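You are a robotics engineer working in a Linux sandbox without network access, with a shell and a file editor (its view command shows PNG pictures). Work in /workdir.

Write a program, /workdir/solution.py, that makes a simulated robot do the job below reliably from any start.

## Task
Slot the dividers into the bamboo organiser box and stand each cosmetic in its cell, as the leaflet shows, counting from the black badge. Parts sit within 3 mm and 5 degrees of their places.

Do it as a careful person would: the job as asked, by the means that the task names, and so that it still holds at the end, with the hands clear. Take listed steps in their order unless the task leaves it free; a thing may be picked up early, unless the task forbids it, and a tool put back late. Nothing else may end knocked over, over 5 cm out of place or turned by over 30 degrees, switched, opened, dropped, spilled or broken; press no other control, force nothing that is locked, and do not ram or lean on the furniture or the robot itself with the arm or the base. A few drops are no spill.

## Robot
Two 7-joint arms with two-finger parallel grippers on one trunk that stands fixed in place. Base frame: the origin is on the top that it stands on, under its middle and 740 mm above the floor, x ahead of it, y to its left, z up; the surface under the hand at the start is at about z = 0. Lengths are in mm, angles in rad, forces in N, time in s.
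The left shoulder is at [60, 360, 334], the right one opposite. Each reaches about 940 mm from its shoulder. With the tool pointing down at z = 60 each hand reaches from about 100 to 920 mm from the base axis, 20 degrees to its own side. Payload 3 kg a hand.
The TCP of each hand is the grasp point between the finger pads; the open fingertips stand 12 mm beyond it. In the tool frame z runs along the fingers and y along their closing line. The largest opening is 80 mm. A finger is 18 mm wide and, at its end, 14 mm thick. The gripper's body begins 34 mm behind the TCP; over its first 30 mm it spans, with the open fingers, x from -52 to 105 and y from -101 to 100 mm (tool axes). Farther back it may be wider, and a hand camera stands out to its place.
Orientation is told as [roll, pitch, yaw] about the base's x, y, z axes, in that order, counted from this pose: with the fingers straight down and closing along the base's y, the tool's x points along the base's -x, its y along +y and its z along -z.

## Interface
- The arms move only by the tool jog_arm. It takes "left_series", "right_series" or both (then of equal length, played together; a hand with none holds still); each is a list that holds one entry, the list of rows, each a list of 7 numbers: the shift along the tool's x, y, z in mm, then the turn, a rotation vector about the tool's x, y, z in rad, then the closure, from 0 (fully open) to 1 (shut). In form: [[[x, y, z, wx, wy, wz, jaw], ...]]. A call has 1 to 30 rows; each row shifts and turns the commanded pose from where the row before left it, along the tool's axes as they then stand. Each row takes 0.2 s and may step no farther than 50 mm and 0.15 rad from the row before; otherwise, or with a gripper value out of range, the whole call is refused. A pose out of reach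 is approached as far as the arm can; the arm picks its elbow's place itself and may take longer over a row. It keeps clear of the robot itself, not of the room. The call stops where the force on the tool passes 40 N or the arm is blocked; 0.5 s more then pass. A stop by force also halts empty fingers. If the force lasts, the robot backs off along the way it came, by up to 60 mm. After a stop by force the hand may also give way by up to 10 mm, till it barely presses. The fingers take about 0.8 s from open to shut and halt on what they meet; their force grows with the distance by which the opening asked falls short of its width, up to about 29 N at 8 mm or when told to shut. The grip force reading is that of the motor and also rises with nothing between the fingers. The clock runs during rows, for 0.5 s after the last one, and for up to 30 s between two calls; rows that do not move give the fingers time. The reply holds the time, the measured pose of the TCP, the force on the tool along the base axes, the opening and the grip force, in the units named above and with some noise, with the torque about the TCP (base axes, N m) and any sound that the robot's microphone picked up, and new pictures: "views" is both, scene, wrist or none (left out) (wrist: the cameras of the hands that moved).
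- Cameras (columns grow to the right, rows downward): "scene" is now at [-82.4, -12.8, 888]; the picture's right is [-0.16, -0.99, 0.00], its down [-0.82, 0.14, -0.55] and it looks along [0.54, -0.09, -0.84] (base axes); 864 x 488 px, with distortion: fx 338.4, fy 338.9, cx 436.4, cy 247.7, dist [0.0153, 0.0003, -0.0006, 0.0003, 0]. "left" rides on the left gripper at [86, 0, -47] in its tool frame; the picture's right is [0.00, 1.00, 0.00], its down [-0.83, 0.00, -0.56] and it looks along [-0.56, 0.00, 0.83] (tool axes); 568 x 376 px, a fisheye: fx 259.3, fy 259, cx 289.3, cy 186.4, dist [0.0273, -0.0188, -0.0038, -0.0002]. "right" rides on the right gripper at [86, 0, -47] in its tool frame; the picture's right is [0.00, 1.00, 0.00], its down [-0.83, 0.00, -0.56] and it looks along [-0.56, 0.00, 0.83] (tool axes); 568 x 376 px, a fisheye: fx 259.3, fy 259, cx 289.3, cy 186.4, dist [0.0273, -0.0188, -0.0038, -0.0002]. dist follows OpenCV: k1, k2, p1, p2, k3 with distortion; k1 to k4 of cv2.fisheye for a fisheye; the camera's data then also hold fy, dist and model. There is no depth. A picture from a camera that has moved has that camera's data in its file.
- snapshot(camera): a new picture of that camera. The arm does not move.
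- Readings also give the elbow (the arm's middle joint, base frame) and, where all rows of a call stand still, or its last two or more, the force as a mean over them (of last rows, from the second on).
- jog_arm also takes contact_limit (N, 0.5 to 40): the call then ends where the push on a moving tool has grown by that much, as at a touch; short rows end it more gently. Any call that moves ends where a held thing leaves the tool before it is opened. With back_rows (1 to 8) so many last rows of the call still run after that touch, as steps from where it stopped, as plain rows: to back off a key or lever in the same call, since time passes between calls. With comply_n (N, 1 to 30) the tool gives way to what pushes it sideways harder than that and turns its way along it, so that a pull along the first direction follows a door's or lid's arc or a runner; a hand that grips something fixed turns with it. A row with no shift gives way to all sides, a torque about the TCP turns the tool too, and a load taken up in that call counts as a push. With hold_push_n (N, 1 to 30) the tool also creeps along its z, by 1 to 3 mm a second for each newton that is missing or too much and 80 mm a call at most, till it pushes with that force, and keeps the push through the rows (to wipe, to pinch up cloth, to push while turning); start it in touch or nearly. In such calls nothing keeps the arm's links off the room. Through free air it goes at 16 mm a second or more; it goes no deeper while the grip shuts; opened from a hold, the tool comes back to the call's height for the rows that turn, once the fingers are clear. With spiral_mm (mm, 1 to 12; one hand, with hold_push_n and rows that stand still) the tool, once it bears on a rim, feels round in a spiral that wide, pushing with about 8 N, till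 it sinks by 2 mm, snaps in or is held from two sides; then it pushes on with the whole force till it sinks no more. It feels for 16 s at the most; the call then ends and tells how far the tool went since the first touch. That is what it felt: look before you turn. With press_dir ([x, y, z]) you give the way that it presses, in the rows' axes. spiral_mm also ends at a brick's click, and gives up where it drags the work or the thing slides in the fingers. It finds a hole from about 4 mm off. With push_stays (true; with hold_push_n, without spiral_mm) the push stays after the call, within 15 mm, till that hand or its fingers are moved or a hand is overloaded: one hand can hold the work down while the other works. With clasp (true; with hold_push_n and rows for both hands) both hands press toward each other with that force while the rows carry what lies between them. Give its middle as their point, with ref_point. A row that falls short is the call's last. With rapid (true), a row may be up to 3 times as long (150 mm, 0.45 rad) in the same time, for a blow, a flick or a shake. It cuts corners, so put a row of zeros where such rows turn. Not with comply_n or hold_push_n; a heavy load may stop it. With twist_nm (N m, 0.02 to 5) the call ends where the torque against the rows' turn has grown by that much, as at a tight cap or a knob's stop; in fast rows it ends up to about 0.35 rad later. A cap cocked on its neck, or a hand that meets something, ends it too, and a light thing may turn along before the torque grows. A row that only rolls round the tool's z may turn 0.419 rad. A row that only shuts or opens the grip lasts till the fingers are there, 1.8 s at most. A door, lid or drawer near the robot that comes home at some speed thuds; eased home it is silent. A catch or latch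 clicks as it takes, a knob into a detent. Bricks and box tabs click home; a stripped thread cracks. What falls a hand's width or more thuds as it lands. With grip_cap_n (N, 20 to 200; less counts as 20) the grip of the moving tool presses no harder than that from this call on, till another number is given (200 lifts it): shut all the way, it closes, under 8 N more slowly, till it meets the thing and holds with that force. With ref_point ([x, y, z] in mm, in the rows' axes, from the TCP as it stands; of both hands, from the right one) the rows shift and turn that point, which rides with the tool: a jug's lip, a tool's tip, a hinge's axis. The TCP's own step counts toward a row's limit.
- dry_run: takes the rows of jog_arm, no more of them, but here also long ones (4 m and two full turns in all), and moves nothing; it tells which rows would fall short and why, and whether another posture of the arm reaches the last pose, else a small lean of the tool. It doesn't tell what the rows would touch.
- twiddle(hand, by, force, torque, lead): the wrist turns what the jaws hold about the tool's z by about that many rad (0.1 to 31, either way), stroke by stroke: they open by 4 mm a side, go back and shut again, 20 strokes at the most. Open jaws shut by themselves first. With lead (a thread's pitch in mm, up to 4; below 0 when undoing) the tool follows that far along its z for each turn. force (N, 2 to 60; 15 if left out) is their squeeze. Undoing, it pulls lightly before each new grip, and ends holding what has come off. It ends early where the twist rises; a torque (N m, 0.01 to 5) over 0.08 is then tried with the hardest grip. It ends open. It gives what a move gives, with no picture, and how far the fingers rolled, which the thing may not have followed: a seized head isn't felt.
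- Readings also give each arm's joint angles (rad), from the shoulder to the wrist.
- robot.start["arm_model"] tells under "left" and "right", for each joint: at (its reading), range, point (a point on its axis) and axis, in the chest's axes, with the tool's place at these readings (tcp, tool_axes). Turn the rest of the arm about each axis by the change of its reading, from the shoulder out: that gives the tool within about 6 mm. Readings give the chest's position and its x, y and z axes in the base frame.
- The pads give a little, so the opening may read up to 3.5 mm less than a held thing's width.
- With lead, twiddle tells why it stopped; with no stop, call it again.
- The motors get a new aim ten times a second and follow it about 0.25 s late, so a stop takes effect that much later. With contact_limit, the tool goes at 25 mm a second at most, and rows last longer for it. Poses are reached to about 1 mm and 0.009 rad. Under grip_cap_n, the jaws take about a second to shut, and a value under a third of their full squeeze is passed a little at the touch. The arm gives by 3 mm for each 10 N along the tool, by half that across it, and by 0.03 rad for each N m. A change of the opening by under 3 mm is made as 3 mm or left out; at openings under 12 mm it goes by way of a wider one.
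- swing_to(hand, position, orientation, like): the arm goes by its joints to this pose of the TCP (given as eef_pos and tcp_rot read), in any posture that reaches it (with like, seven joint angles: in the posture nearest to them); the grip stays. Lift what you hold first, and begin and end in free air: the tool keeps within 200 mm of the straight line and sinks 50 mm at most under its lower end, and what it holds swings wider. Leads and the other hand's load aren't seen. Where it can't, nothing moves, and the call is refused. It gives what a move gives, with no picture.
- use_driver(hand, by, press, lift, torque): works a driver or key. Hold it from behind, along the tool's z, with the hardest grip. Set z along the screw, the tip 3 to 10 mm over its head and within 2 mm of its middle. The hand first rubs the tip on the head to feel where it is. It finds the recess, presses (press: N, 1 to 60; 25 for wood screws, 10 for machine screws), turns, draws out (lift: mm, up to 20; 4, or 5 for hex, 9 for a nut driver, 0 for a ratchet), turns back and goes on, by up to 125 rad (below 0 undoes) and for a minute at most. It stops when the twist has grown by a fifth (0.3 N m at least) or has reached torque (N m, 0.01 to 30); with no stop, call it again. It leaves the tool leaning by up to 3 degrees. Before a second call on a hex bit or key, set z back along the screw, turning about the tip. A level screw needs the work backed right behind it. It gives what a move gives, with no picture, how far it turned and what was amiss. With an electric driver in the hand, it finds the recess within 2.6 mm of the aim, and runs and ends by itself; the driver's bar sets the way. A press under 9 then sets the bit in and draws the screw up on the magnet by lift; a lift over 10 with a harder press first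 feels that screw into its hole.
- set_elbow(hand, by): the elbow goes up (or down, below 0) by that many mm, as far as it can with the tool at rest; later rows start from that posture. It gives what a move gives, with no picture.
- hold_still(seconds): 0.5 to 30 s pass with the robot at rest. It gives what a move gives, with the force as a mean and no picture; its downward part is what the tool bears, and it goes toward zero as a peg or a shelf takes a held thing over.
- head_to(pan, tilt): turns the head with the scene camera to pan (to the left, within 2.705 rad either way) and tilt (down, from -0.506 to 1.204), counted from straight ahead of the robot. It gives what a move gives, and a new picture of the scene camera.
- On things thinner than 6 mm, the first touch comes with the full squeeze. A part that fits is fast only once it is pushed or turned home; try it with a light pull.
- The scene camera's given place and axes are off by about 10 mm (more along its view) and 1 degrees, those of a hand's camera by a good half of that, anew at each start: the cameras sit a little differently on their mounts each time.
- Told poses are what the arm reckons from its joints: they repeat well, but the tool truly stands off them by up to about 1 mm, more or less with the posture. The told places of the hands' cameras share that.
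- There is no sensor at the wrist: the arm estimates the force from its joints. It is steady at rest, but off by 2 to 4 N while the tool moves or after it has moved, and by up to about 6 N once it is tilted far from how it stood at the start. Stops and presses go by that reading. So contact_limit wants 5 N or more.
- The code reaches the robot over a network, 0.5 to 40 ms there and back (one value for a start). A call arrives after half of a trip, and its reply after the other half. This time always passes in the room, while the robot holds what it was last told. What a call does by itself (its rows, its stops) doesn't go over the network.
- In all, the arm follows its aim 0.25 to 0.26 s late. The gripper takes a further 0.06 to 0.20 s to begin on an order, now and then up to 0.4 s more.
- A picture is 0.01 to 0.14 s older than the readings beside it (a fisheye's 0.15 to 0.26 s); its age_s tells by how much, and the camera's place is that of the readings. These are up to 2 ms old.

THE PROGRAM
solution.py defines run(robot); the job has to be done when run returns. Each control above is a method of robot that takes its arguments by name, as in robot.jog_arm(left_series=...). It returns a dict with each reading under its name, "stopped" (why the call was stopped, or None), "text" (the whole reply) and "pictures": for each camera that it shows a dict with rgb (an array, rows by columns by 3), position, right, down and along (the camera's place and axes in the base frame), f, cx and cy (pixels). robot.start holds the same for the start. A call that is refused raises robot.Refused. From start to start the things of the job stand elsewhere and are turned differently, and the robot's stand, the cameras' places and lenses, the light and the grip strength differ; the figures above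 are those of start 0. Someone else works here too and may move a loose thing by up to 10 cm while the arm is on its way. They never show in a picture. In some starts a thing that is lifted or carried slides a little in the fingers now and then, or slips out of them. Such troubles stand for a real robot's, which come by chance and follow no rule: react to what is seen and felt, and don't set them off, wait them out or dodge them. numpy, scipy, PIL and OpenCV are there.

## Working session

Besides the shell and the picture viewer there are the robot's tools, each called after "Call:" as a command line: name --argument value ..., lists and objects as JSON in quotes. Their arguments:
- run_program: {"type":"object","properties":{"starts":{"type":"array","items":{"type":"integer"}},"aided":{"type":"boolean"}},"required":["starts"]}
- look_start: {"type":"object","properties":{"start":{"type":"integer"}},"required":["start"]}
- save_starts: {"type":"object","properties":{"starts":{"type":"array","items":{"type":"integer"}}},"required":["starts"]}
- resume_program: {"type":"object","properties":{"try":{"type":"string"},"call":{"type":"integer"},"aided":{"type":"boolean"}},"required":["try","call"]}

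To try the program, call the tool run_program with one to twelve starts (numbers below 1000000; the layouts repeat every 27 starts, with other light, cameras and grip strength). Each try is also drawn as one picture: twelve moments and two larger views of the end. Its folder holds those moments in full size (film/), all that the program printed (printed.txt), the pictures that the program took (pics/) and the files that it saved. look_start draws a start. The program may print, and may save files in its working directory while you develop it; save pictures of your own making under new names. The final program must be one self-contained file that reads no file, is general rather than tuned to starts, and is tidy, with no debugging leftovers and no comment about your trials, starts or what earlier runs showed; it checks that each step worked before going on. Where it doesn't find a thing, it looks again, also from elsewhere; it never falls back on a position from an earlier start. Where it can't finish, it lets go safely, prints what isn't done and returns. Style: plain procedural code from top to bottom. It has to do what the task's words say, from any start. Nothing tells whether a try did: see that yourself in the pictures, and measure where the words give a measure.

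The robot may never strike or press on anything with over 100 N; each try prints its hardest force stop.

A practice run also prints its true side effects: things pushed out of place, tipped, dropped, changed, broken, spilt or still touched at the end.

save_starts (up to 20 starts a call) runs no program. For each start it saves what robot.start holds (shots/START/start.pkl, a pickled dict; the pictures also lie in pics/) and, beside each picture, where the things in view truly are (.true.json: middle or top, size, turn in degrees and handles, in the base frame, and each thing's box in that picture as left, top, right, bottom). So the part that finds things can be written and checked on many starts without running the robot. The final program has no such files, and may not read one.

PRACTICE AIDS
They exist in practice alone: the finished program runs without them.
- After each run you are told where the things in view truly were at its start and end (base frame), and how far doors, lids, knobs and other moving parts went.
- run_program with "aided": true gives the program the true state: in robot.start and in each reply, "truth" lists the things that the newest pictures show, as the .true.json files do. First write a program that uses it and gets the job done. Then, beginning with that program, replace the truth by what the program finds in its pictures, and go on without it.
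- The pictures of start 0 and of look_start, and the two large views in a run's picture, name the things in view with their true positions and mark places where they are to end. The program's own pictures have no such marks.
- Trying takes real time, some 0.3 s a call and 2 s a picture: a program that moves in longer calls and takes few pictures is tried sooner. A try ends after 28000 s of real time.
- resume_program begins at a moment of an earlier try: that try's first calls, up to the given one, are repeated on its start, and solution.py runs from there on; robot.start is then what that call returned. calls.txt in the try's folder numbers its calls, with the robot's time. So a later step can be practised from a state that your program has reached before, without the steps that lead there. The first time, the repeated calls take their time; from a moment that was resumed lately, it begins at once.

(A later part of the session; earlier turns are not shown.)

```bash
cd /workdir && cat src/c_search.py src/d_motion.py
```

```text
# ---------------------------------------------------------------- finding parts

def label_share(views, points, labels):
    """For each point, the share of the views showing it in which it has its label."""
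    hits = count = 0
    for view in views:
        seen, valid = labels_at(view, points)
        hits, count = hits + (valid & (seen & labels > 0)), count + valid
    return hits / np.maximum(count, min(len(views), 3))


def on_mat(job, points, margin):
    return (np.abs(into(job.mat, points)[..., :2]) < job.mat_half + margin).all(-1)


def over_box(job, points, margin=0):
    return (np.abs(into(job.box.pose, points)[..., :2]) < np.add(BOX_OUTER, margin)).all(-1)


def taken(job, points, part, margin):
    """Which points lie within a known thing other than the part."""
    within = np.zeros(len(points), bool)
    for thing in others(job, part):
        local = into(thing.pose, points)[:, None]
        within |= ((local > thing.blocks[:, 0] - margin) & (local < thing.blocks[:, 1] + margin)).all(2).any(1)
    return within


def foot_of(part, frame):
    return out_of(frame, part.edges[:, :3])[:, 2].min()


def floor_at(job, points):
    """The height of the table, the mat or the box's floor under these points."""
    return job.level + np.where(over_box(job, points), BOX_HEIGHT - BOX_DEPTH, -8.0 * ~on_mat(job, points, 0))


def is_upright(part):
    return part.pose is not None and tilt_of(part.pose) < 0.07


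def discount_table(job, views):
    """The table is pale too, so beside the mat only what is much brighter counts as white."""
    angles = np.arange(120) * np.pi / 60
    border = np.clip(1.5 * np.c_[np.cos(angles), np.sin(angles), 0 * angles], -1, 1)
    edge, table = (out_of(job.mat, border * (*(job.mat_half + margin), 0)) for margin in (-3, 18))
    for view in views:
        values = colours_at(view, table[None])[0].max(1)[labels_at(view, table)[1]]
        if len(values):
            beside = cv2.fillPoly(np.ones(view.valid.shape), [np.int32(project(view, edge))], 0) > 0
            view.labels[beside & (view.image.max(-1) < 1.17 * np.median(values))] &= ~np.uint16(LABELS["white"])


def guess_poses(job, views, part, near=None):
    """A few rough poses at which the part would cover pixels of its colours in all views:
    standing or lying anywhere, or in any attitude near a given place."""
    half = job.mat_half + (70 if part.kind in DIVIDERS else 150)
    grid = out_of(job.mat, block_points((*-half, 3), (*half, 63), 6))
    if near is not None:
        grid = grid[np.linalg.norm((grid - near)[:, :2], axis=1) < 110]
    grid = grid[label_share(views, grid, LABELS[part.colour]) > 0.25]
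    grid = grid[~taken(job, grid, part, 3)]
    if not len(grid):
        return []
    _, patch, crowd = np.unique(grid[:, :2] // 40, axis=0, return_inverse=True, return_counts=True)
    weight = label_share(views, grid, LABELS[part.colour]) ** 6 / np.sqrt(crowd[patch.ravel()] + 10)
    dice, count = job.dice, 4000
    skin = dice.choice(part.skin, 48, replace=False)
    halo = skin[:16, :3] + 9 * skin[:16, 3:6] + 9 * unit(skin[:16, :3] / part.blocks.max((0, 1)))
    probes, labels = np.vstack([skin[:, :3] - 2 * skin[:, 3:6], halo]), np.r_[skin[:, 6], skin[:16, 6]].astype(int)

    def rate(places, turns):
        points = places[:, None] + probes @ turns.transpose(0, 2, 1)
        share = label_share(views, points, labels)
        return (share * (points[..., 2] > floor_at(job, points) - 2))[:, :48].mean(1) - 0.7 * share[:, 48:].mean(1)

    angles = dice.uniform((-np.pi, -0.6, -np.pi), (np.pi, 0.6, np.pi), (count, 3))
    resting, lying = dice.random(count) < (1 if near is None else 0.3), dice.random(count) < 0.5
    angles[resting, 0], angles[resting, 1] = lying[resting] * np.pi / 2, 0
    turns = Rotation.from_euler("xyz", angles).as_matrix()
    anchors = dice.choice(part.skin[part.skin[:, 6] == LABELS[part.colour], :3], count) * (0.4, 0.4, 1)
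    places = dice.choice(grid, count, p=weight / weight.sum()) - (turns @ anchors[..., None])[..., 0]
    places[resting, 2] = (floor_at(job, places) + np.where(lying, *part.blocks.max((0, 1))[1:]))[resting]
    scores = rate(places, turns)
    for stride, kept in zip(np.geomspace(8, 0.7, 50), np.geomspace(400, 60, 50).astype(int)):
        best = np.argsort(-scores)[:kept]
        places, turns, scores, resting = places[best], turns[best], scores[best], resting[best]
        steps = dice.normal(0, stride, (kept, 3, 2)) * (dice.random((kept, 3, 2)) < 0.4)
        steps[:, 0] *= 3 if part.kind in DIVIDERS else 1
        steps = turns @ steps
        steps[resting] *= [(1, 0), (1, 0), (0, 1)]
        new_places, new_turns = places + steps[..., 0], Rotation.from_rotvec(steps[..., 1] / 35).as_matrix() @ turns
        new_scores = rate(new_places, new_turns)
        better = new_scores >= scores
        places[better], turns[better], scores[better] = new_places[better], new_turns[better], new_scores[better]
    guesses = []
    for i in np.argsort(-scores):
        if all(np.linalg.norm(places[i] - guess[:3, 3]) > (20 if near is None else 5) for guess in guesses):
            guesses.append(pose(places[i], Rotation.from_matrix(turns[i]).as_rotvec()))
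    return guesses[:6]


def right_way_up(job, views, part, frame):
    """Of a divider's pose and the same upside down, the one whose notches show in the pictures."""
    _, _, notches, side, _ = DIVIDERS[part.kind]
    probes = np.array([[(x + aside, 0, side * z) for aside in (0, -9, 9)] for x in notches for z in (5, 8, 11, 14)])

    def notch_contrast(candidate):
        contrast = [0.0]
        for view in views:
            points = out_of(candidate, probes + (0, np.sign(into(candidate, view.pose[:3, 3])[1]), 0))
            colours = colours_at(view, points)[in_sight(job, view, points[:, 0], part)]
            if abs(unit(into(candidate, view.pose[:3, 3]))[1]) > 0.3:
                contrast += list(np.linalg.norm(colours[:, 1:] - colours[:, :1], axis=2).min(1))
        return np.median(contrast)

    return max((frame, frame @ pose(turn=(np.pi, 0, 0))), key=lambda candidate: (
        notch_contrast(candidate) + 0.03 * candidate[2, 2]))


def at_rest(job, part, frame):
    """The nearest pose in which the part stands, on either end, or lies flat on the floor."""
    standing = abs(frame[2, 2]) > 0.7
    axis = frame[:3, 2] if standing else frame[:3, 1]
    if not standing and part.kind in PROFILES:
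        axis = unit(UP - frame[:3, 2] * frame[2, 2])
    axis = axis * np.sign(axis[2])
    frame = shifted(frame, np.r_[0, 0, 0, unit(np.cross(axis, UP)) * np.arccos(min(axis[2], 1))])
    return pose(UP * (floor_at(job, frame[:3, 3]) - foot_of(part, frame))) @ frame


def refit(job, views, part, frame, spread, reaches=(6, 4, 3, 2, 2)):
    """Fits a part to the views. Gives the confidence in the fit, from 0 to 1, and the pose."""
    frame, match = fit(job, views, part, frame, spread, reaches)
    if part.kind in DIVIDERS:
        frame = right_way_up(job, views, part, frame)
    core = out_of(frame, part.skin[:, :3] - 2 * part.skin[:, 3:6])
    buried = np.mean(taken(job, core, part, 0.5) | (core[:, 2] < floor_at(job, core) - 1))
    return match * (likeness(job, views, part, frame) or 0) * max(1 - 3 * buried, 0), frame


def best_fit(job, views, part, guesses):
    """The best fit near any of the guesses, with a leaning toward poses at rest."""
    best = 0.0, None
    for guess in guesses:
        confidence, frame = refit(job, views, part, guess, ANY_WAY)
        fits = [refit(job, views, part, at_rest(job, part, start), ON_TABLE) for start in (guess, frame)]
        best = max(best, (0.88 * confidence, frame), *fits, key=lambda found: found[0])
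    return best


def candidates(job, views, part):
    """Where the part may stand or lie, as pairs of confidence and pose."""
    found = []
    for guess in guess_poses(job, views, part):
        nearest = sorted(views, key=lambda view: np.linalg.norm(view.pose[:3, 3] - guess[:3, 3]))[:5]
        confidence, frame = refit(job, nearest, part, guess, ON_TABLE)
        found.append((confidence * newness(job, part, frame), frame))
    return found


def newness(job, part, frame):
    """Discounts a look-alike beside the mat that has been lying there all along."""
    if on_mat(job, frame[:3, 3], -8):
        return 1.0
    return max(1 - 2 * (likeness(job, job.first_views, part, frame) or 0), 0.3)


# ---------------------------------------------------------------- moving the arms

def new_camera(hand=None):
    return SimpleNamespace(mount=np.eye(4), gain=np.full(3, 1 / 140, np.float32), hand=hand)


def new_arm(reply, name, side):
    hand = new_thing("hand", None, hand_blocks(30), hand_skin(36), [])
    hand.pose = told_pose(reply, name)
    return SimpleNamespace(
        name=name, side=side, shoulder=np.array([60.0, 360.0 * side, 334.0]), hand=hand,
        camera=new_camera(hand), aim=hand.pose, gap=80.0, opening=reply[name + "_finger_gap"],
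        swivel=0.0, load=None, grip=None, held_opening=0.0,
        rest=tool_pose((380, 620 * side, 370), 0), parked=False)


def told_pose(reply, name):
    turn = Rotation.from_euler("xyz", reply[name + "_tcp_rot"]).as_rotvec()
    return pose(reply[name + "_eef_pos"], turn) @ POINT_DOWN


def take_readings(job, reply):
    for arm in job.arms:
        arm.hand.pose, arm.opening = told_pose(reply, arm.name), reply[arm.name + "_finger_gap"]
        arm.swivel = reply[arm.name + "_joint angles"][2]
        if arm.load:
            arm.load.pose = arm.hand.pose @ arm.grip


def lose(part):
    part.last_seen, part.pose, part.placed = part.pose[:3, 3], None, False


def check_loads(job):
    for arm in job.arms:
        if arm.load and arm.opening < 0.5 * arm.held_opening:
            part, arm.load = arm.load, None
            lose(part)
            raise RuntimeError(f"the {name_of(part)} slipped out of the fingers")


def partner(job, arm):
    return job.arms[arm is job.arms[0]]


def arms_for(job, place):
    """Both arms, first the one that is neither folded nor stretched at that place."""
    return sorted(job.arms, key=lambda arm: abs(np.linalg.norm((place - arm.shoulder)[:2]) - 500))


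def easy_yaw(arm, place):
    """The hand's yaw at which the last joint is in the middle of its range."""
    ahead, aside, _ = place - arm.shoulder
    return np.arctan2(aside, ahead) - arm.side * np.pi / 4


def to_numbers(arm, frame):
    """A tool pose as place, lean (a rotation vector) and yaw within the last joint's range."""
    lean = unit(np.cross(-UP, frame[:3, 2])) * (np.pi - tilt_of(frame))
    yaw, easy = yaw_of(pose(turn=-lean) @ frame @ POINT_DOWN), easy_yaw(arm, frame[:3, 3])
    return np.r_[frame[:3, 3], lean, easy + wrapped(yaw - easy)]


def wrist_distance(arm, frame):
    wrist, along = backed(frame, 207)[:3, 3] - arm.shoulder, frame[:3, 2]
    return np.linalg.norm(wrist - 88 * unit(wrist - along * (wrist @ along)))


def within_range(arm, frame):
    """Whether a pose leaves the elbow and the last joint well short of their stops."""
    twist = to_numbers(arm, frame)[6] - easy_yaw(arm, frame[:3, 3])
    return 238 < wrist_distance(arm, frame) < 690 and abs(twist) < 2.75


def path_through(arm, frames, step, turn):
    path = [frames[0]]
    for start, end in itertools.pairwise(to_numbers(arm, frame) for frame in frames):
        change = end - start
        count = max(np.linalg.norm(change[:3]) / step, (np.linalg.norm(change[3:6]) + abs(change[6])) / turn)
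        for numbers in np.linspace(start, end, int(count) + 2)[1:]:
            path.append(pose(numbers[:3], numbers[3:6]) @ tool_pose((0, 0, 0), numbers[6]))
    return path


def series(arm, path):
    steps = [between(*pair) for pair in itertools.pairwise(path)]
    rows = [np.r_[step[:3, 3], turn_of(step), 1 - arm.gap / 80].tolist() for step in steps]
    return {arm.name + "_series": [rows]}


def raise_elbow(job, arm):
    """The elbow wanders sideways as the hand moves, and would end at the joints' stops."""
    if abs(arm.swivel) > 0.5:
        take_readings(job, job.robot.set_elbow(hand=arm.name, by=300))


def move(job, arm, *frames, gap=None, step=35, turn=0.14, touch=None):
    """Moves the hand through the given poses. With `touch` (N) it stops at a contact, and tells
    whether it did. Any other stop, a pose not reached or a lost load is an error."""
    arm.gap = arm.gap if gap is None else gap
    path = path_through(arm, [arm.aim, *frames], step, turn)
    path.append(path[-1])
    options = {"contact_limit": touch} if touch else {}
    for first in range(0, len(path) - 1, 30):
        piece = path[first:first + 31]
        reply = job.robot.jog_arm(**series(arm, piece), **options)
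        take_readings(job, reply)
        arm.parked = False
        miss = between(piece[-1], arm.hand.pose)
        astray = bool(reply["stopped"]) or np.linalg.norm(miss[:3, 3]) > 6 or np.linalg.norm(turn_of(miss)) > 0.06
        arm.aim = arm.hand.pose if astray else piece[-1] @ pose(0.3 * miss[:3, 3], 0.3 * turn_of(miss))
        check_loads(job)
        if astray and not touch:
            raise RuntimeError(f"the {arm.name} hand did not get to its aim: {reply['stopped']}")
        if astray:
            return True
        if not touch:
            raise_elbow(job, arm)
    return False


def raised(frame, height):
    return pose(UP * height) @ frame


def backed(frame, distance):
    return frame @ pose(-UP * distance)


def skin_of(things):
    return np.vstack([out_of(thing.pose, thing.skin[:, :3]) for thing in things] + [np.empty((0, 3))])


def room(points, frame, blocks, enough=30.0):
    """The least distance from the points to the blocks at this pose; below 0 where they overlap."""
    local = into(frame, points)
    local = local[((local > blocks.min((0, 1)) - enough) & (local < blocks.max((0, 1)) + enough)).all(1)]
    for low, high in blocks:
        beyond = np.maximum(low - local, local - high)
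        beyond = beyond[(beyond[:, 0] < enough) & (beyond[:, 1] < enough) & (beyond[:, 2] < enough)]
        distances = np.linalg.norm(np.maximum(beyond, 0), axis=1) + np.minimum(beyond.max(1), 0)
        enough = distances.min(initial=enough)
    return enough


def lowest(frame, blocks):
    return frame[2, 3] + (blocks * frame[2, :3]).min(1).sum(1).min()


def obstacles(job, *left_out):
    """Points on all known things but the hands and the given ones."""
    return skin_of(others(job, *left_out, *(arm.hand for arm in job.arms)))


def is_free(job, arm, points, frame, margin):
    bodies = [(frame, hand_blocks(max(arm.gap, arm.opening)))]
    if arm.load:
        bodies.append((frame @ arm.grip, arm.load.blocks))
    return all(room(points, *body, margin) >= margin and lowest(*body) > job.level + margin for body in bodies)


def route(job, arm, goal):
    """The poses that lead up, over everything on the way, and down to a goal; none if it is barred."""
    points = skin_of(others(job, arm.hand, arm.load))
    for height in max(arm.aim[2, 3], goal[2, 3]) + np.arange(0, 300, 12):
        corners = [raised(frame, height - frame[2, 3]) for frame in (arm.aim, goal)]
        if all(is_free(job, arm, points, frame, 11) for frame in path_through(arm, corners, 18, 0.18)):
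            return [*corners, goal]
    return []


def can_reach(job, arm, goal, *further):
    frames = route(job, arm, goal) if all(within_range(arm, frame) for frame in (goal, *further)) else []
    if not frames or wrist_distance(arm, frames[1]) > 700:
        return False
    path = path_through(arm, [arm.aim, *frames, *further], 200, 0.6)
    try:
        return "fall short" not in job.robot.dry_run(**series(arm, path))["text"]
    except job.robot.Refused:
        return False


def travel(job, arm, goal, gap=None):
    if goal is not arm.rest:
        park(job, partner(job, arm))
    frames = route(job, arm, goal)
    if not frames:
        raise RuntimeError(f"no free way for the {arm.name} hand")
    move(job, arm, *frames, gap=gap)


def park(job, arm):
    """Takes an empty hand out of the way, and untwists its arm there if need be."""
    if not arm.parked and not arm.load:
        travel(job, arm, arm.rest)
        arm.parked = True
        if abs(arm.swivel) > 1:
            take_readings(job, job.robot.swing_to(hand=arm.name, position=arm.rest[:3, 3].tolist(),
                                                  orientation=[0, 0, 0], like=REST_POSTURE))


def snap(job, arm):
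    take_readings(job, job.robot.hold_still(seconds=0.7))
    return new_view(job.robot.snapshot(camera=arm.name)["pictures"][arm.name], arm.camera)


def look(job, target, yaw, pitch, distance, arms=None, roll=0.0, aside=0.0):
    """Aims a hand camera at a point. Gives a list with that view, or none if no hand gets there."""
    frame = tool_pose(target, yaw, pitch, roll) @ pose((0, aside, 0) - EYE - distance * SIGHT)
    for arm in arms or arms_for(job, target):
        idle_hands = [other.hand for other in job.arms if not other.load]
        if is_free(job, arm, skin_of(others(job, *idle_hands)), frame, 20):
            park(job, partner(job, arm))
            if can_reach(job, arm, frame):
                travel(job, arm, frame, gap=60)
                return [snap(job, arm)]
    return []
```

```bash
cd /workdir && cat src/e_setup.py src/f_watch.py
```

```text
# ---------------------------------------------------------------- the mat, the box and the leaflet

def table_grid(height, step):
    return lattice(np.arange(0, 1000, step), np.arange(-750, 750, step), [height])[:, :, 0]


def spot_mat(job, views):
    """Finds the mat. Its frame has x along its length and y toward the robot."""
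    grid = table_grid(job.level, 4)
    mask = ndimage.binary_opening(label_share(views, grid, LABELS["mat"]) > 0.4, iterations=2)
    patches, count = ndimage.label(ndimage.binary_dilation(mask, iterations=3))
    if not count:
        return False
    largest = mask & (patches == np.bincount(patches[mask]).argmax())
    middle, size, angle = cv2.minAreaRect(grid[largest][:, :2].astype(np.float32))
    if min(size) < 200:
        return False
    yaw = (np.radians(angle) + (size[0] < size[1]) * np.pi / 2) % np.pi
    job.mat, job.mat_half = pose((*middle, job.level), (0, 0, yaw)), np.sort(size)[::-1] / 2
    return True


def spot_box(job, views):
    """The rough pose of the box: a bamboo-coloured frame with no bamboo round it."""
    step = 3
    grid = table_grid(job.level + BOX_HEIGHT, step)
    bamboo = count = 0
    for view in views:
        colours, valid = colours_at(view, grid), labels_at(view, grid)[1]
        warmth = (colours[..., 1] - colours[..., 2]) / (np.abs(colours).mean(-1) + 0.05)
        bamboo, count = bamboo + valid * np.clip((warmth - 0.08) / 0.12, 0, 1), count + valid
    bamboo = bamboo / np.maximum(count, 1)
    window = lattice(*[np.arange(-120, 121, step)] * 2, [0])[:, :, 0]
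    best, frame = 0.4, None
    for yaw in np.arange(0, np.pi, 0.05):
        beyond = (np.abs(into(pose(turn=(0, 0, yaw)), window)[..., :2]) - BOX_OUTER).max(-1)
        wall, outside = (beyond > -9) & (beyond <= 0), (beyond > 0) & (beyond < 10)
        score = cv2.filter2D(bamboo, -1, wall / wall.sum() - outside / outside.sum()) * on_mat(job, grid, 40)
        if score.max() > best:
            best, frame = score.max(), pose(grid.reshape(-1, 3)[score.argmax()], (0, 0, yaw))
    return frame


def find_workplace(job):
    """Finds the mat and the box with the head camera, or else with the hand cameras."""
    for arm in job.arms:
        park(job, arm)
    for pan, tilt in ((None, None), (0, 1.0), (0.5, 0.95), (-0.5, 0.95)):
        reply = job.robot.snapshot(camera="scene") if pan is None else job.robot.head_to(pan=pan, tilt=tilt)
        views = [new_view(reply["pictures"]["scene"], new_camera())]
        job.box.pose = spot_box(job, views) if spot_mat(job, views) else None
        if job.box.pose is not None:
            return
    views = [view for y in (-250, 0, 250) for x in (420, 580)
             for view in look(job, np.array([x, y, job.level]), 0, 0.25, 420)]
    job.box.pose = spot_box(job, views) if views and spot_mat(job, views) else None
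    if job.box.pose is None:
        raise RuntimeError("the box was not found")


def calibrate(job, arm):
    """Learns how the hand's camera sits from views all round the box."""
    box = job.box
    for attempt in range(3):
        easy = easy_yaw(arm, box.pose[:3, 3]) + 0.2 * attempt
        views = look(job, box.pose[:3, 3], easy - 1.6, 0.3, 240 + 40 * attempt, [arm])
        rough = spot_box(job, views) if views else None
        if rough is None:
            find_workplace(job)
            continue
        box.pose = rough
        for turn, pitch, distance, roll, aside in ((-1.4, 0, 150, 0, 0), (-0.7, 0, 190, 0.3, -70),
                                                   (0, 0.5, 190, -0.3, 70), (0.3, 0.1, 190, 0, 110),
                                                   (0.8, 0.1, 190, 0, -110), (1.6, 0, 150, 0, 0)):
            views += look(job, rough[:3, 3], easy + turn, pitch, distance, [arm], roll, aside)
        fit_mount(job, views, arm.camera)
        if len(views) >= 4 and all(fit(job, [view], box, box.pose, FIXED, [2])[1] > 0.7 for view in views):
            return box.pose[2, 3]
        arm.camera.mount, box.pose = np.eye(4), rough
    raise RuntimeError(f"the {arm.name} camera could not be calibrated")


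def find_badge(job):
    """Turns the box's frame so that the badge is on its -y wall."""
    box = job.box
    for pitch, turn in ((-0.2, 0), (-0.35, 0.4), (-0.1, -0.4), (0, 0)):
        contrast = {}
        for side in (-1, 1):
            wall = out_of(box.pose, lattice(np.arange(-50, 51, 2), [side * BOX_OUTER[1]], [-23, -20, -17])[:, 0])
            middle, flanks = np.abs(np.arange(-50, 51, 2)) < 20, np.abs(np.arange(-50, 51, 2)) > 28
            for view in look(job, wall.mean((0, 1)), yaw_of(box.pose) - side * np.pi / 2 + turn, pitch, 210):
                colours = colours_at(view, wall).mean(1)
                warmth, visible = colours[:, 1] - colours[:, 2], in_sight(job, view, wall[:, 1], box)
                if min((visible & middle).sum(), (visible & flanks).sum()) > 4:
                    contrast[side] = 1 - np.median(warmth[visible & middle]) / max(
                        np.median(warmth[visible & flanks]), 0.02)
        marked = [side for side in (-1, 1) if contrast.get(side, 0.45) > contrast.get(-side, 0.45) + 0.3]
        if marked:
            box.pose = box.pose @ pose(turn=(0, 0, np.pi * (marked[0] > 0)))
            return
    raise RuntimeError("the badge was not found")


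def match_cells(colours):
    """Gives each cosmetic its cell from the plan's colours by cell, radius (mm) and angle, or None."""
    middle, ring, floor = (np.median(zone, axis=(1, 2)) for zone in
                           (colours[:, :6], colours[:, 10:13], colours[:, 18:21, 4::8]))
    contrast = np.linalg.norm(np.log((middle + 0.05) / (floor + 0.05)), axis=1)
    capped = np.ptp(middle, axis=1) < 0.5 * np.ptp(ring, axis=1)
    hue, saturation = hue_and_saturation(np.where(capped[:, None], ring, middle)[None])
    costs = np.vstack([np.abs(hue - np.mean(HUES[colour][:2])) + 30 * np.abs(saturation - np.mean(HUES[colour][2:]))
                       + 50 * (capped != (kind == "varnish")) + 200 * np.maximum(0.3 - contrast, 0)
                       for kind, colour in KIT])
    rows, cells = optimize.linear_sum_assignment(costs)
    if costs[rows, cells].max() > 40 or np.delete(contrast, cells).max() > contrast[cells].min():
        return None
    return [CELLS[cell] for cell in cells]


def read_plan(view, sheet):
    """Looks near the given plane for the drawing of the box from above, which has the badge's
    wall at the bottom. Gives the cell of each cosmetic and the drawing's corners, or None."""
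    step = 0.6
    grid = out_of(sheet, lattice(np.arange(-450, 450, step), np.arange(330, -60, -step), [0])[:, :, 0])
    grid = grid.transpose(1, 0, 2)
    image, valid = np.maximum(colours_at(view, grid), 0), labels_at(view, grid)[1]
    saturation = hue_and_saturation(cv2.GaussianBlur(image, (0, 0), 1))[1]
    target = np.float32([(-1, 1), (1, 1), (1, -1), (-1, -1)]) * np.float32(BOX_OUTER)
    angles = np.arange(32) * np.pi / 16
    discs = np.array(CELLS)[:, None, None] + np.arange(21)[:, None, None] * np.c_[np.cos(angles), np.sin(angles)]
    for least in (0.28, 0.34, 0.22, 0.4, 0.46):
        ink = cv2.morphologyEx(np.uint8((saturation > least) & valid), cv2.MORPH_CLOSE, np.ones((5, 5)))
        ink = cv2.morphologyEx(ink, cv2.MORPH_OPEN, np.ones((5, 5)))
        for contour in cv2.findContours(ink, cv2.RETR_LIST, cv2.CHAIN_APPROX_NONE)[0]:
            corners = quadrilateral(contour[:, 0]) if 2000 < cv2.contourArea(contour) * step ** 2 < 16000 else None
            if corners is None:
                continue
            warp = cv2.getPerspectiveTransform(target, corners)
            pixels = cv2.perspectiveTransform(discs.reshape(len(CELLS), -1, 2), warp).astype(np.float32)
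            plan = match_cells(cv2.remap(image, pixels, None, cv2.INTER_LINEAR).reshape(*discs.shape[:3], 3))
            if plan:
                return plan, out_of(sheet, np.c_[corners * (step, -step) + (-450, 330), np.zeros(4)])
    return None


def quadrilateral(contour):
    """The corners of a contour with four straight sides, clockwise from the top left, or None."""
    rough = contour[[np.argmax(contour @ way) for way in ((-1, -1), (1, -1), (1, 1), (-1, 1))]]
    lines, straight = [], 0
    for start, end in zip(rough, np.roll(rough, -1, axis=0)):
        near = contour[np.abs((contour - start) @ (unit(end - start)[::-1] * (1, -1))) < 4]
        along_x, along_y, x, y = cv2.fitLine(near.astype(np.float32), cv2.DIST_L1, 0, 0.01, 0.01).ravel()
        lines.append((along_y, -along_x, along_x * y - along_y * x))
        straight += len(near)
    corners = np.cross(np.roll(lines, 1, axis=0), lines)
    if straight < 0.75 * len(contour) or np.abs(corners[:, 2]).min() < 0.8:
        return None
    return (corners[:, :2] / corners[:, 2:]).astype(np.float32)


def crossing(eyes, points):
    """The point nearest to the rays from the eyes through the points."""
    across = [np.eye(3) - np.outer(ray, ray) for ray in unit(np.array(points) - eyes)]
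    return np.linalg.solve(sum(across), sum(matrix @ eye for matrix, eye in zip(across, eyes)))


def read_leaflet(job):
    """Looks along the mat's edges for the leaflet and reads its plan, until two views agree."""
    for side, share in itertools.product((1, -1), (0.4, 0, -0.4, 0.75, -0.75)):
        edge = job.mat @ pose((0, side * (job.mat_half[1] + 30), 0), (0, 0, np.pi * (side < 0)))
        sheet, facing = edge @ pose(turn=(1.03, 0, 0)), yaw_of(edge) + np.pi / 2
        first = look(job, out_of(sheet, (share * job.mat_half[0], 90, 0)), facing, -0.45, 280)
        seen = read_plan(first[0], sheet) if first else None
        if not seen:
            continue
        readings = []
        for turn in (-0.3, 0.3, 0, -0.15, 0.15):
            for view in look(job, seen[1].mean(0), facing + turn, -0.45, 200):
                plan, corners = read_plan(view, sheet) or (None, None)
                readings.append((plan, view.pose[:3, 3], corners))
                _, eyes, outlines = zip(*[reading for reading in readings if reading[0] == plan])
                if plan and len(eyes) == 2:
                    add_leaflet(job, np.array([crossing(np.array(eyes), pair) for pair in zip(*outlines)]))
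                    return plan
    raise RuntimeError("the leaflet could not be read")


def add_leaflet(job, corners):
    """Makes an obstacle of the sheet that has its plan at these corners."""
    along = (corners[1] + corners[2] - corners[0] - corners[3]) * (1, 1, 0)
    slope = np.arcsin(unit(corners[0] + corners[1] - corners[2] - corners[3])[2])
    frame = pose(corners.mean(0), (0, 0, np.arctan2(along[1], along[0]))) @ pose(turn=(slope, 0, 0))
    job.fixtures.append(new_obstacle("leaflet", (-380, -75, -4), (70, 255, 8), 12, frame))


def overview(job, turn=0.0):
    """Pictures of the whole mat from over both of its long edges."""
    views = []
    for share, side in ((0.25, -1), (0.7, -1), (0.7, 1), (0.25, 1), (-0.2, 1), (-0.65, 1), (-0.65, -1), (-0.2, -1)):
        target = out_of(job.mat, (share * job.mat_half[0], 20 * side, 20))
        views += look(job, target, yaw_of(job.mat) - side * np.pi / 2 + turn, -0.1, 290)
    return views


# ---------------------------------------------------------------- keeping track of things

def close_views(job, place, yaw=0.0, distance=190):
    """Pictures of a place from four sides."""
    easy = easy_yaw(arms_for(job, place)[0], place)
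    yaws = sorted(yaw + np.arange(4) * np.pi / 2, key=lambda angle: wrapped(angle - easy))
    return [view for angle in yaws
            for view in look(job, place, angle, -0.15, distance) or look(job, place, angle, 0.15, distance + 30)]


def track_box(job, views, start=None):
    """Follows the box, and the parts in it, to where the pictures show it."""
    box = job.box
    frame, match = fit(job, views, box, box.pose if start is None else start, ON_TABLE)
    if match < 0.5:
        return False
    for part in job.parts:
        if part.placed:
            part.pose = frame @ between(box.pose, part.pose)
    box.pose = frame
    return True


def find_box_again(job, views):
    rough = spot_box(job, views)
    if rough is not None:
        rough = rough @ pose(turn=(0, 0, np.pi * (rough[:3, 0] @ job.box.pose[:3, 0] < 0)))
    if rough is None or not track_box(job, views, rough):
        raise RuntimeError("the box was not found again")
    if not any(part.placed for part in job.parts):
        find_badge(job)


def locate(job, views, part):
    """Finds a part in the overview, and looks from close by unless it plainly stands there."""
    found = []
    for _ in range(4):
        found = sorted(found + candidates(job, views, part), key=lambda candidate: -candidate[0])
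        if found and found[0][0] > SURE and tilt_of(found[0][1]) < 0.07:
            part.pose = found[0][1]
            return
    hints = [(0.1, job.box.pose)] + ([] if part.last_seen is None else [(LIKELY, pose(part.last_seen))])
    best, visited = LIKELY, []
    for _, hint in sorted(found + hints, key=lambda candidate: -candidate[0]):
        place = np.array([*hint[:2, 3], job.level + 20])
        if best > SURE or len(visited) > 3 or any(np.linalg.norm(place - earlier) < 50 for earlier in visited):
            continue
        visited.append(place)
        near = close_views(job, place)
        discount_table(job, near)
        guesses = [hint, *guess_poses(job, near, part, place)] if len(near) > 1 else []
        confidence, frame = best_fit(job, near, part, guesses)
        if confidence > best and confidence * newness(job, part, frame) > best:
            best, part.pose = confidence, frame


def survey(job):
    """Looks over the whole mat and finds whatever is not where it was."""
    views = overview(job, job.dice.uniform(-0.25, 0.25))
    if not views or not track_box(job, views):
        find_box_again(job, views)
    if not job.first_views:
        job.first_views = views
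        spot_mat(job, views)
    discount_table(job, views)
    for part in job.parts:
        if part.pose is not None and not part.placed:
            if refit(job, views, part, part.pose, FIXED, [2])[0] < LIKELY:
                lose(part)
    for part in reversed(job.parts):
        if part.pose is None and part.tries < MOST_TRIES:
            locate(job, views, part)


def check_surroundings(job, view):
    """Raises an error if the picture shows that something is no longer where it was."""
    for thing in (job.box, *job.parts):
        if thing.pose is None or thing.placed or any(thing is arm.load for arm in job.arms):
            continue
        points = out_of(thing.pose, thing.edges[::3, :3])
        if np.linalg.norm(points[0] - view.pose[:3, 3]) < 280 and in_sight(job, view, points, thing).mean() > 0.8:
            if thing is job.box:
                there = fit(job, [view], thing, thing.pose, ON_TABLE, (4, 2))[1] > 0.35
            else:
                there = (likeness(job, [view], thing, thing.pose) or 1) > 0.12
            if not there and thing.doubted < 3:
                thing.doubted += 1
                raise RuntimeError(f"the {name_of(thing)} is not where it was")


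def add_holders(job):
    """Makes obstacles of the little blocks in which the dividers stand."""
    for part in job.parts:
        if part.kind in DIVIDERS and is_upright(part):
            job.fixtures += [new_obstacle("holder", (x - 5, y - 2.5, -18), (x + 5, y + 2.5, -6), 4, part.pose)
                             for x in (-41, 41) for y in (-5.5, 5.5)]


def misplacement(job, part):
    """How far a part is from its place, as a share of what is allowed."""
    error = between(job.box.pose @ part.goal, part.pose)
    return max(np.linalg.norm(error[:3, 3]) / 3.0, tilt_of(error) / np.radians(5))


def confirm(job, views, part):
    """Checks in the pictures whether a part that was let go at its place sits there."""
    seat = job.box.pose @ part.goal
    if part.kind in DIVIDERS:
        part.pose, match = fit(job, views, part, seat, IN_SLOT if len(views) > 1 else FIXED, (3, 2, 2), seat[:3, :3])
        return match > 0.5 and misplacement(job, part) < 1
    confidence, part.pose = refit(job, views, part, seat, ON_TABLE, (10, 6, 4, 2, 2))
    return confidence > LIKELY and misplacement(job, part) < 0.7


def inspect(job, parts):
    """Looks at the box from all sides and notes which of these parts sit in their places."""
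    box = job.box
    views = close_views(job, box.pose[:3, 3] + 15 * UP, yaw_of(box.pose) + 0.45, 200)
    if not views or not track_box(job, views):
        raise RuntimeError("the box is not where it was")
    for view in views:
        frame, match = fit(job, [view], box, box.pose, ON_TABLE, (3, 2, 2))
        if match > 0.5:
            view.pose = box.pose @ between(frame, view.pose)
    for part in parts:
        part.placed = confirm(job, views, part)
```

```bash
cd /workdir && cat src/g_handle.py
```

```text
# ---------------------------------------------------------------- picking up and putting down

def new_grip(frame, width, cost):
    """A way to hold a part: the tool's pose in the part's frame and the width between the fingers."""
    return SimpleNamespace(frame=frame, width=width, cost=cost, gap=None, room=None)


def top_grips(part, aside=()):
    if part.kind in DIVIDERS:
        return [new_grip(tool_pose((x, 0, 15), yaw), part.neck, abs(x) / 10)
                for x in (0, *aside) for yaw in (0, np.pi)]
    return [new_grip(tool_pose((0, 0, part.height / 2 - 6), yaw), part.neck, 0)
            for yaw in np.arange(24) * np.pi / 12]


def swept_hand(gap):
    """The space that the hand needs to come in along its fingers."""
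    return hand_blocks(gap) - [(0, 0, 70), (0, 0, 0)]


def rank_grips(job, part, frame, grips, extras=(22, 12, 7)):
    """Gives each grip its opening and its room. Lists those that are free, the best first."""
    points, free = obstacles(job, part), []
    for grip in grips:
        tool = frame @ grip.frame
        for extra in extras:
            grip.gap = min(grip.width + extra, 80)
            above = lowest(tool, hand_blocks(grip.gap)) > floor_at(job, tool[:3, 3]) + 0.4
            grip.room = room(points, tool, swept_hand(grip.gap), 8) if above and tool[2, 2] < -0.6 else None
            if grip.room is not None and grip.room > min(extra / 4, 4):
                free.append(grip)
                break
    return sorted(free, key=grip_cost)


def grip_cost(grip):
    return grip.cost - min(grip.room, (grip.gap - grip.width) / 2)


def choose_grip(job, part, grips):
    """A hand and a free grip within its reach, or None."""
    grips = rank_grips(job, part, part.pose, grips)
    for arm in arms_for(job, part.pose[:3, 3]):
        easy = easy_yaw(arm, part.pose[:3, 3])
        park(job, partner(job, arm))
        for grip in sorted(grips, key=lambda g: grip_cost(g) + abs(to_numbers(arm, part.pose @ g.frame)[6] - easy))[:12]:
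            if can_reach(job, arm, backed(part.pose @ grip.frame, 80), part.pose @ grip.frame):
                return arm, grip
    return None


def close_on(job, arm, part, grip):
    """Hovers before a part, corrects the aim from a picture, goes in and grips it."""
    giver = partner(job, arm)
    travel(job, arm, backed(part.pose @ grip.frame, 80), gap=grip.gap)
    view = snap(job, arm)
    check_surroundings(job, view)
    if giver.load:
        frame, match = fit(job, [view], part, part.pose, (3, 1, 3, 0.02, 0.1, 0.02), axes=giver.aim[:3, :3])
        giver.grip = between(giver.hand.pose, frame)
    else:
        frame, match = max((fit(job, [view], part, part.pose, (3, 3, *ON_TABLE[2:5], 0.05), reaches)
                            for reaches in ((3, 2, 2), (10, 6, 4, 2, 2))), key=lambda found: found[1])
    if match < 0.5 or (likeness(job, [view], part, frame) or 1) < 0.2:
        raise RuntimeError(f"the {name_of(part)} is not where it was")
    part.pose, part.placed = frame, False
    tool = frame @ grip.frame
    move(job, arm, backed(tool, 8), tool, step=5, touch=12)
    offset = between(arm.hand.pose, tool)[:3, 3]
    if offset[2] > 4:
        raise RuntimeError(f"the hand met something on its way to the {name_of(part)}")
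    move(job, arm, gap=0)
    if not max(grip.width - 5, 2) < arm.opening < grip.width + 3:
        move(job, arm, gap=grip.gap)
        raise RuntimeError(f"the fingers missed the {name_of(part)}")
    arm.load, arm.held_opening = part, arm.opening
    arm.grip = pose(offset * (1, 0, 1)) @ np.linalg.inv(grip.frame)


def pick_up(job, arm, part, grip):
    close_on(job, arm, part, grip)
    move(job, arm, raised(arm.aim, max(job.level + 55 - foot_of(part, part.pose), 25)), step=12)


def let_go(job, arm, rise=75):
    arm.load = None
    move(job, arm, gap=min(arm.held_opening + 11, 80))
    move(job, arm, backed(arm.aim, 25), backed(arm.aim, rise), step=12)


def has_slid(job, arm, view):
    """Whether the hand's own picture shows its load elsewhere than where it was gripped."""
    part, tool = arm.load, arm.hand.pose
    frame, match = fit(job, [view], part, part.pose, SLIDING, (6, 4, 3, 2, 2), tool[:3, :3])
    return match < 0.72 or not -3.5 < (frame - part.pose)[:3, 3] @ tool[:3, 2] < 2


def side_view(job, arm):
    """A list with a picture of this hand's load from the other hand, if that can take one."""
    helper, tool = partner(job, arm), arm.hand.pose
    bearing = np.arctan2(tool[1, 3] - helper.rest[1, 3], tool[0, 3] - helper.rest[0, 3])
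    yaws = sorted(yaw_of(tool) + np.array([-2.1, -1, 1, 2.1]), key=lambda yaw: abs(wrapped(yaw - bearing)))
    for distance, yaw in itertools.product((290, 360), yaws[:2]):
        if views := look(job, arm.load.pose[:3, 3], yaw, -0.7, distance, [helper]):
            park(job, helper)
            return views
    return []


def measure_grip(job, arm):
    """Finds with both hand cameras how far the load has slid and swivelled in the fingers."""
    part = arm.load
    move(job, arm, raised(arm.aim, max(job.level + 85 - foot_of(part, part.pose), 0)), step=12)
    views = side_view(job, arm) + [snap(job, arm)]
    check_loads(job)
    tool, best = arm.hand.pose, 0.45
    for swivel, slide in itertools.product((0, 0.15, -0.15, 0.3, -0.3, 0.5, -0.5), (0, 8)):
        start = tool @ pose((0, 0, slide), (0, swivel, 0)) @ arm.grip
        frame, match = fit(job, views[:1], part, start, SWIVELLING, (10, 8, 6, 4, 3, 2, 2), tool[:3, :3])
        if match > best + 0.03:
            best, part.pose = match, frame
    change = between(tool, part.pose) @ np.linalg.inv(arm.grip)
    start = tool @ pose(change[:3, 3] * (1, 0, 1), turn_of(change) * (0, 1, 0)) @ arm.grip
    part.pose, _ = fit(job, views[-1:], part, start, (1, 0.5, 0.5, 0.005, 0.005, 0.005), (4, 3, 2, 2), tool[:3, :3])
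    arm.grip = between(tool, part.pose)


def carrying(arm, frame):
    """The tool pose that brings the held part to the given pose."""
    return frame @ np.linalg.inv(arm.grip)


def best_turn(job, arm, seat, turns):
    """Of the turns about the vertical that suit a seat, the one that leaves the hand most room."""
    points, blocks = obstacles(job, arm.load), swept_hand(arm.held_opening + 11)

    def cost(turn):
        tool = carrying(arm, shifted(seat, np.r_[0, 0, 0, UP * turn]))
        return abs(to_numbers(arm, tool)[6] - to_numbers(arm, arm.aim)[6]) - 2 * room(points, tool, blocks, 6)

    for turn in sorted(turns, key=cost):
        if can_reach(job, arm, carrying(arm, shifted(seat, np.r_[0, 0, 0, UP * turn]))):
            return between(seat, shifted(seat, np.r_[0, 0, 0, UP * turn]))
    raise RuntimeError(f"the place of the {name_of(arm.load)} is out of reach")


def hover_over(job, arm, seat):
    points, tool = obstacles(job, arm.load), carrying(arm, seat)
    height = next((h for h in range(20, 160, 5) if is_free(job, arm, points, raised(tool, h), 12)), 160)
    travel(job, arm, raised(tool, height))


def line_up(job, arm, goal, measured):
    """Brings the held part over its place in the box, checking both in a picture."""
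    for _ in range(5):
        hover_over(job, arm, job.box.pose @ goal)
        view = snap(job, arm)
        check_loads(job)
        if not measured and has_slid(job, arm, view):
            measure_grip(job, arm)
            measured = True
        elif not track_box(job, [view]):
            move(job, arm, raised(arm.aim, 130))
            find_box_again(job, [snap(job, arm)])
        elif np.linalg.norm(between(job.box.pose @ goal, arm.load.pose)[:2, 3]) < 5:
            return job.box.pose @ goal
    raise RuntimeError(f"the {name_of(arm.load)} could not be lined up")


def lower(job, arm, seat):
    """Lowers the held part until it bears, and tells whether that is on its seat."""
    if not move(job, arm, carrying(arm, raised(seat, 6)), step=3, touch=10):
        move(job, arm, carrying(arm, raised(seat, -5)), step=1, touch=8)
    return arm.load.pose[2, 3] - seat[2, 3] < (2.5 if arm.load.kind in DIVIDERS else 12)


def lead_in(job, arm, seat):
    """Dips one end of a divider into the box, brings it to the wall and then levels the divider."""
    end = np.sign(arm.grip[0, 0])
    corner = np.array([end * arm.load.half, 0, -18])
    steps = [seat @ pose(corner + (end * along, 0, height), (0, end * dip, 0)) @ pose(-corner)
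             for along, height, dip in ((-2, 40, 0.07), (-2, 33, 0.07), (0.7, 32, 0.07), (0.5, 31, 0), (0, 26, 0))]
    return not move(job, arm, *(carrying(arm, step) for step in steps), step=2.5, turn=0.02, touch=10)


def put_in(job, arm):
    """Puts the held part into its place in the box and checks that it sits there."""
    part = arm.load
    turns = np.arange(48) * np.pi / 24
    if part.kind in DIVIDERS:
        slots = [pose((x, y, -BOX_DEPTH / 2), UP * yaw) for x, y, yaw in DIVIDERS[part.kind][4]]
        filled = [other.goal for other in job.parts if other.placed]
        part.goal = next(slot for slot in slots if not any(np.allclose(slot, goal) for goal in filled))
        turns = (0, np.pi)
    goal = part.goal @ best_turn(job, arm, job.box.pose @ part.goal, turns)
    for repeated in (False, True, True):
        seat = line_up(job, arm, goal, repeated)
        move(job, arm, carrying(arm, raised(seat, part.pose[2, 3] - seat[2, 3])), step=5)
        if (part.kind not in DIVIDERS or lead_in(job, arm, seat)) and lower(job, arm, seat):
            let_go(job, arm)
            view = snap(job, arm)
            part.placed = track_box(job, [view]) and confirm(job, [view], part)
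            if not part.placed:
                inspect(job, [part])
            if not part.placed:
                raise RuntimeError(f"the {name_of(part)} does not sit in its place")
            return
        move(job, arm, raised(arm.aim, 50), step=8)
        measure_grip(job, arm)
    raise RuntimeError(f"the {name_of(part)} does not go in")


def free_spot(job, part, away_from=None):
    """A point on the mat with much room round it, near the part."""
    grid = out_of(job.mat, block_points((*(70 - job.mat_half), 0), (*(job.mat_half - 70), 0), 10))
    points = obstacles(job, part)
    low = points[:, 2] < job.level + 15
    space = np.minimum(KDTree(points[~low, :2]).query(grid[:, :2])[0], 1.2 * KDTree(points[low, :2]).query(grid[:, :2])[0])
    if away_from is not None:
        space = np.minimum(space, np.linalg.norm((grid - away_from)[:, :2], axis=1) - 85)
    return grid[np.argmax(np.minimum(space, part.half + 55) - 0.03 * np.linalg.norm(grid - part.pose[:3, 3], axis=1))]


def set_down(job, arm, attitude, away_from=None):
    """Puts the held part on a free spot of the mat, standing or lying as the given pose suggests."""
    part = arm.load
    seat = at_rest(job, part, pose(free_spot(job, part, away_from), turn_of(attitude)))
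    seat = seat @ best_turn(job, arm, seat, np.arange(24) * np.pi / 12)
    hover_over(job, arm, seat)
    if has_slid(job, arm, snap(job, arm)):
        measure_grip(job, arm)
        hover_over(job, arm, seat)
    move(job, arm, carrying(arm, raised(seat, 20)), step=8)
    lower(job, arm, seat)
    let_go(job, arm)
    part.pose = at_rest(job, part, part.pose)
```

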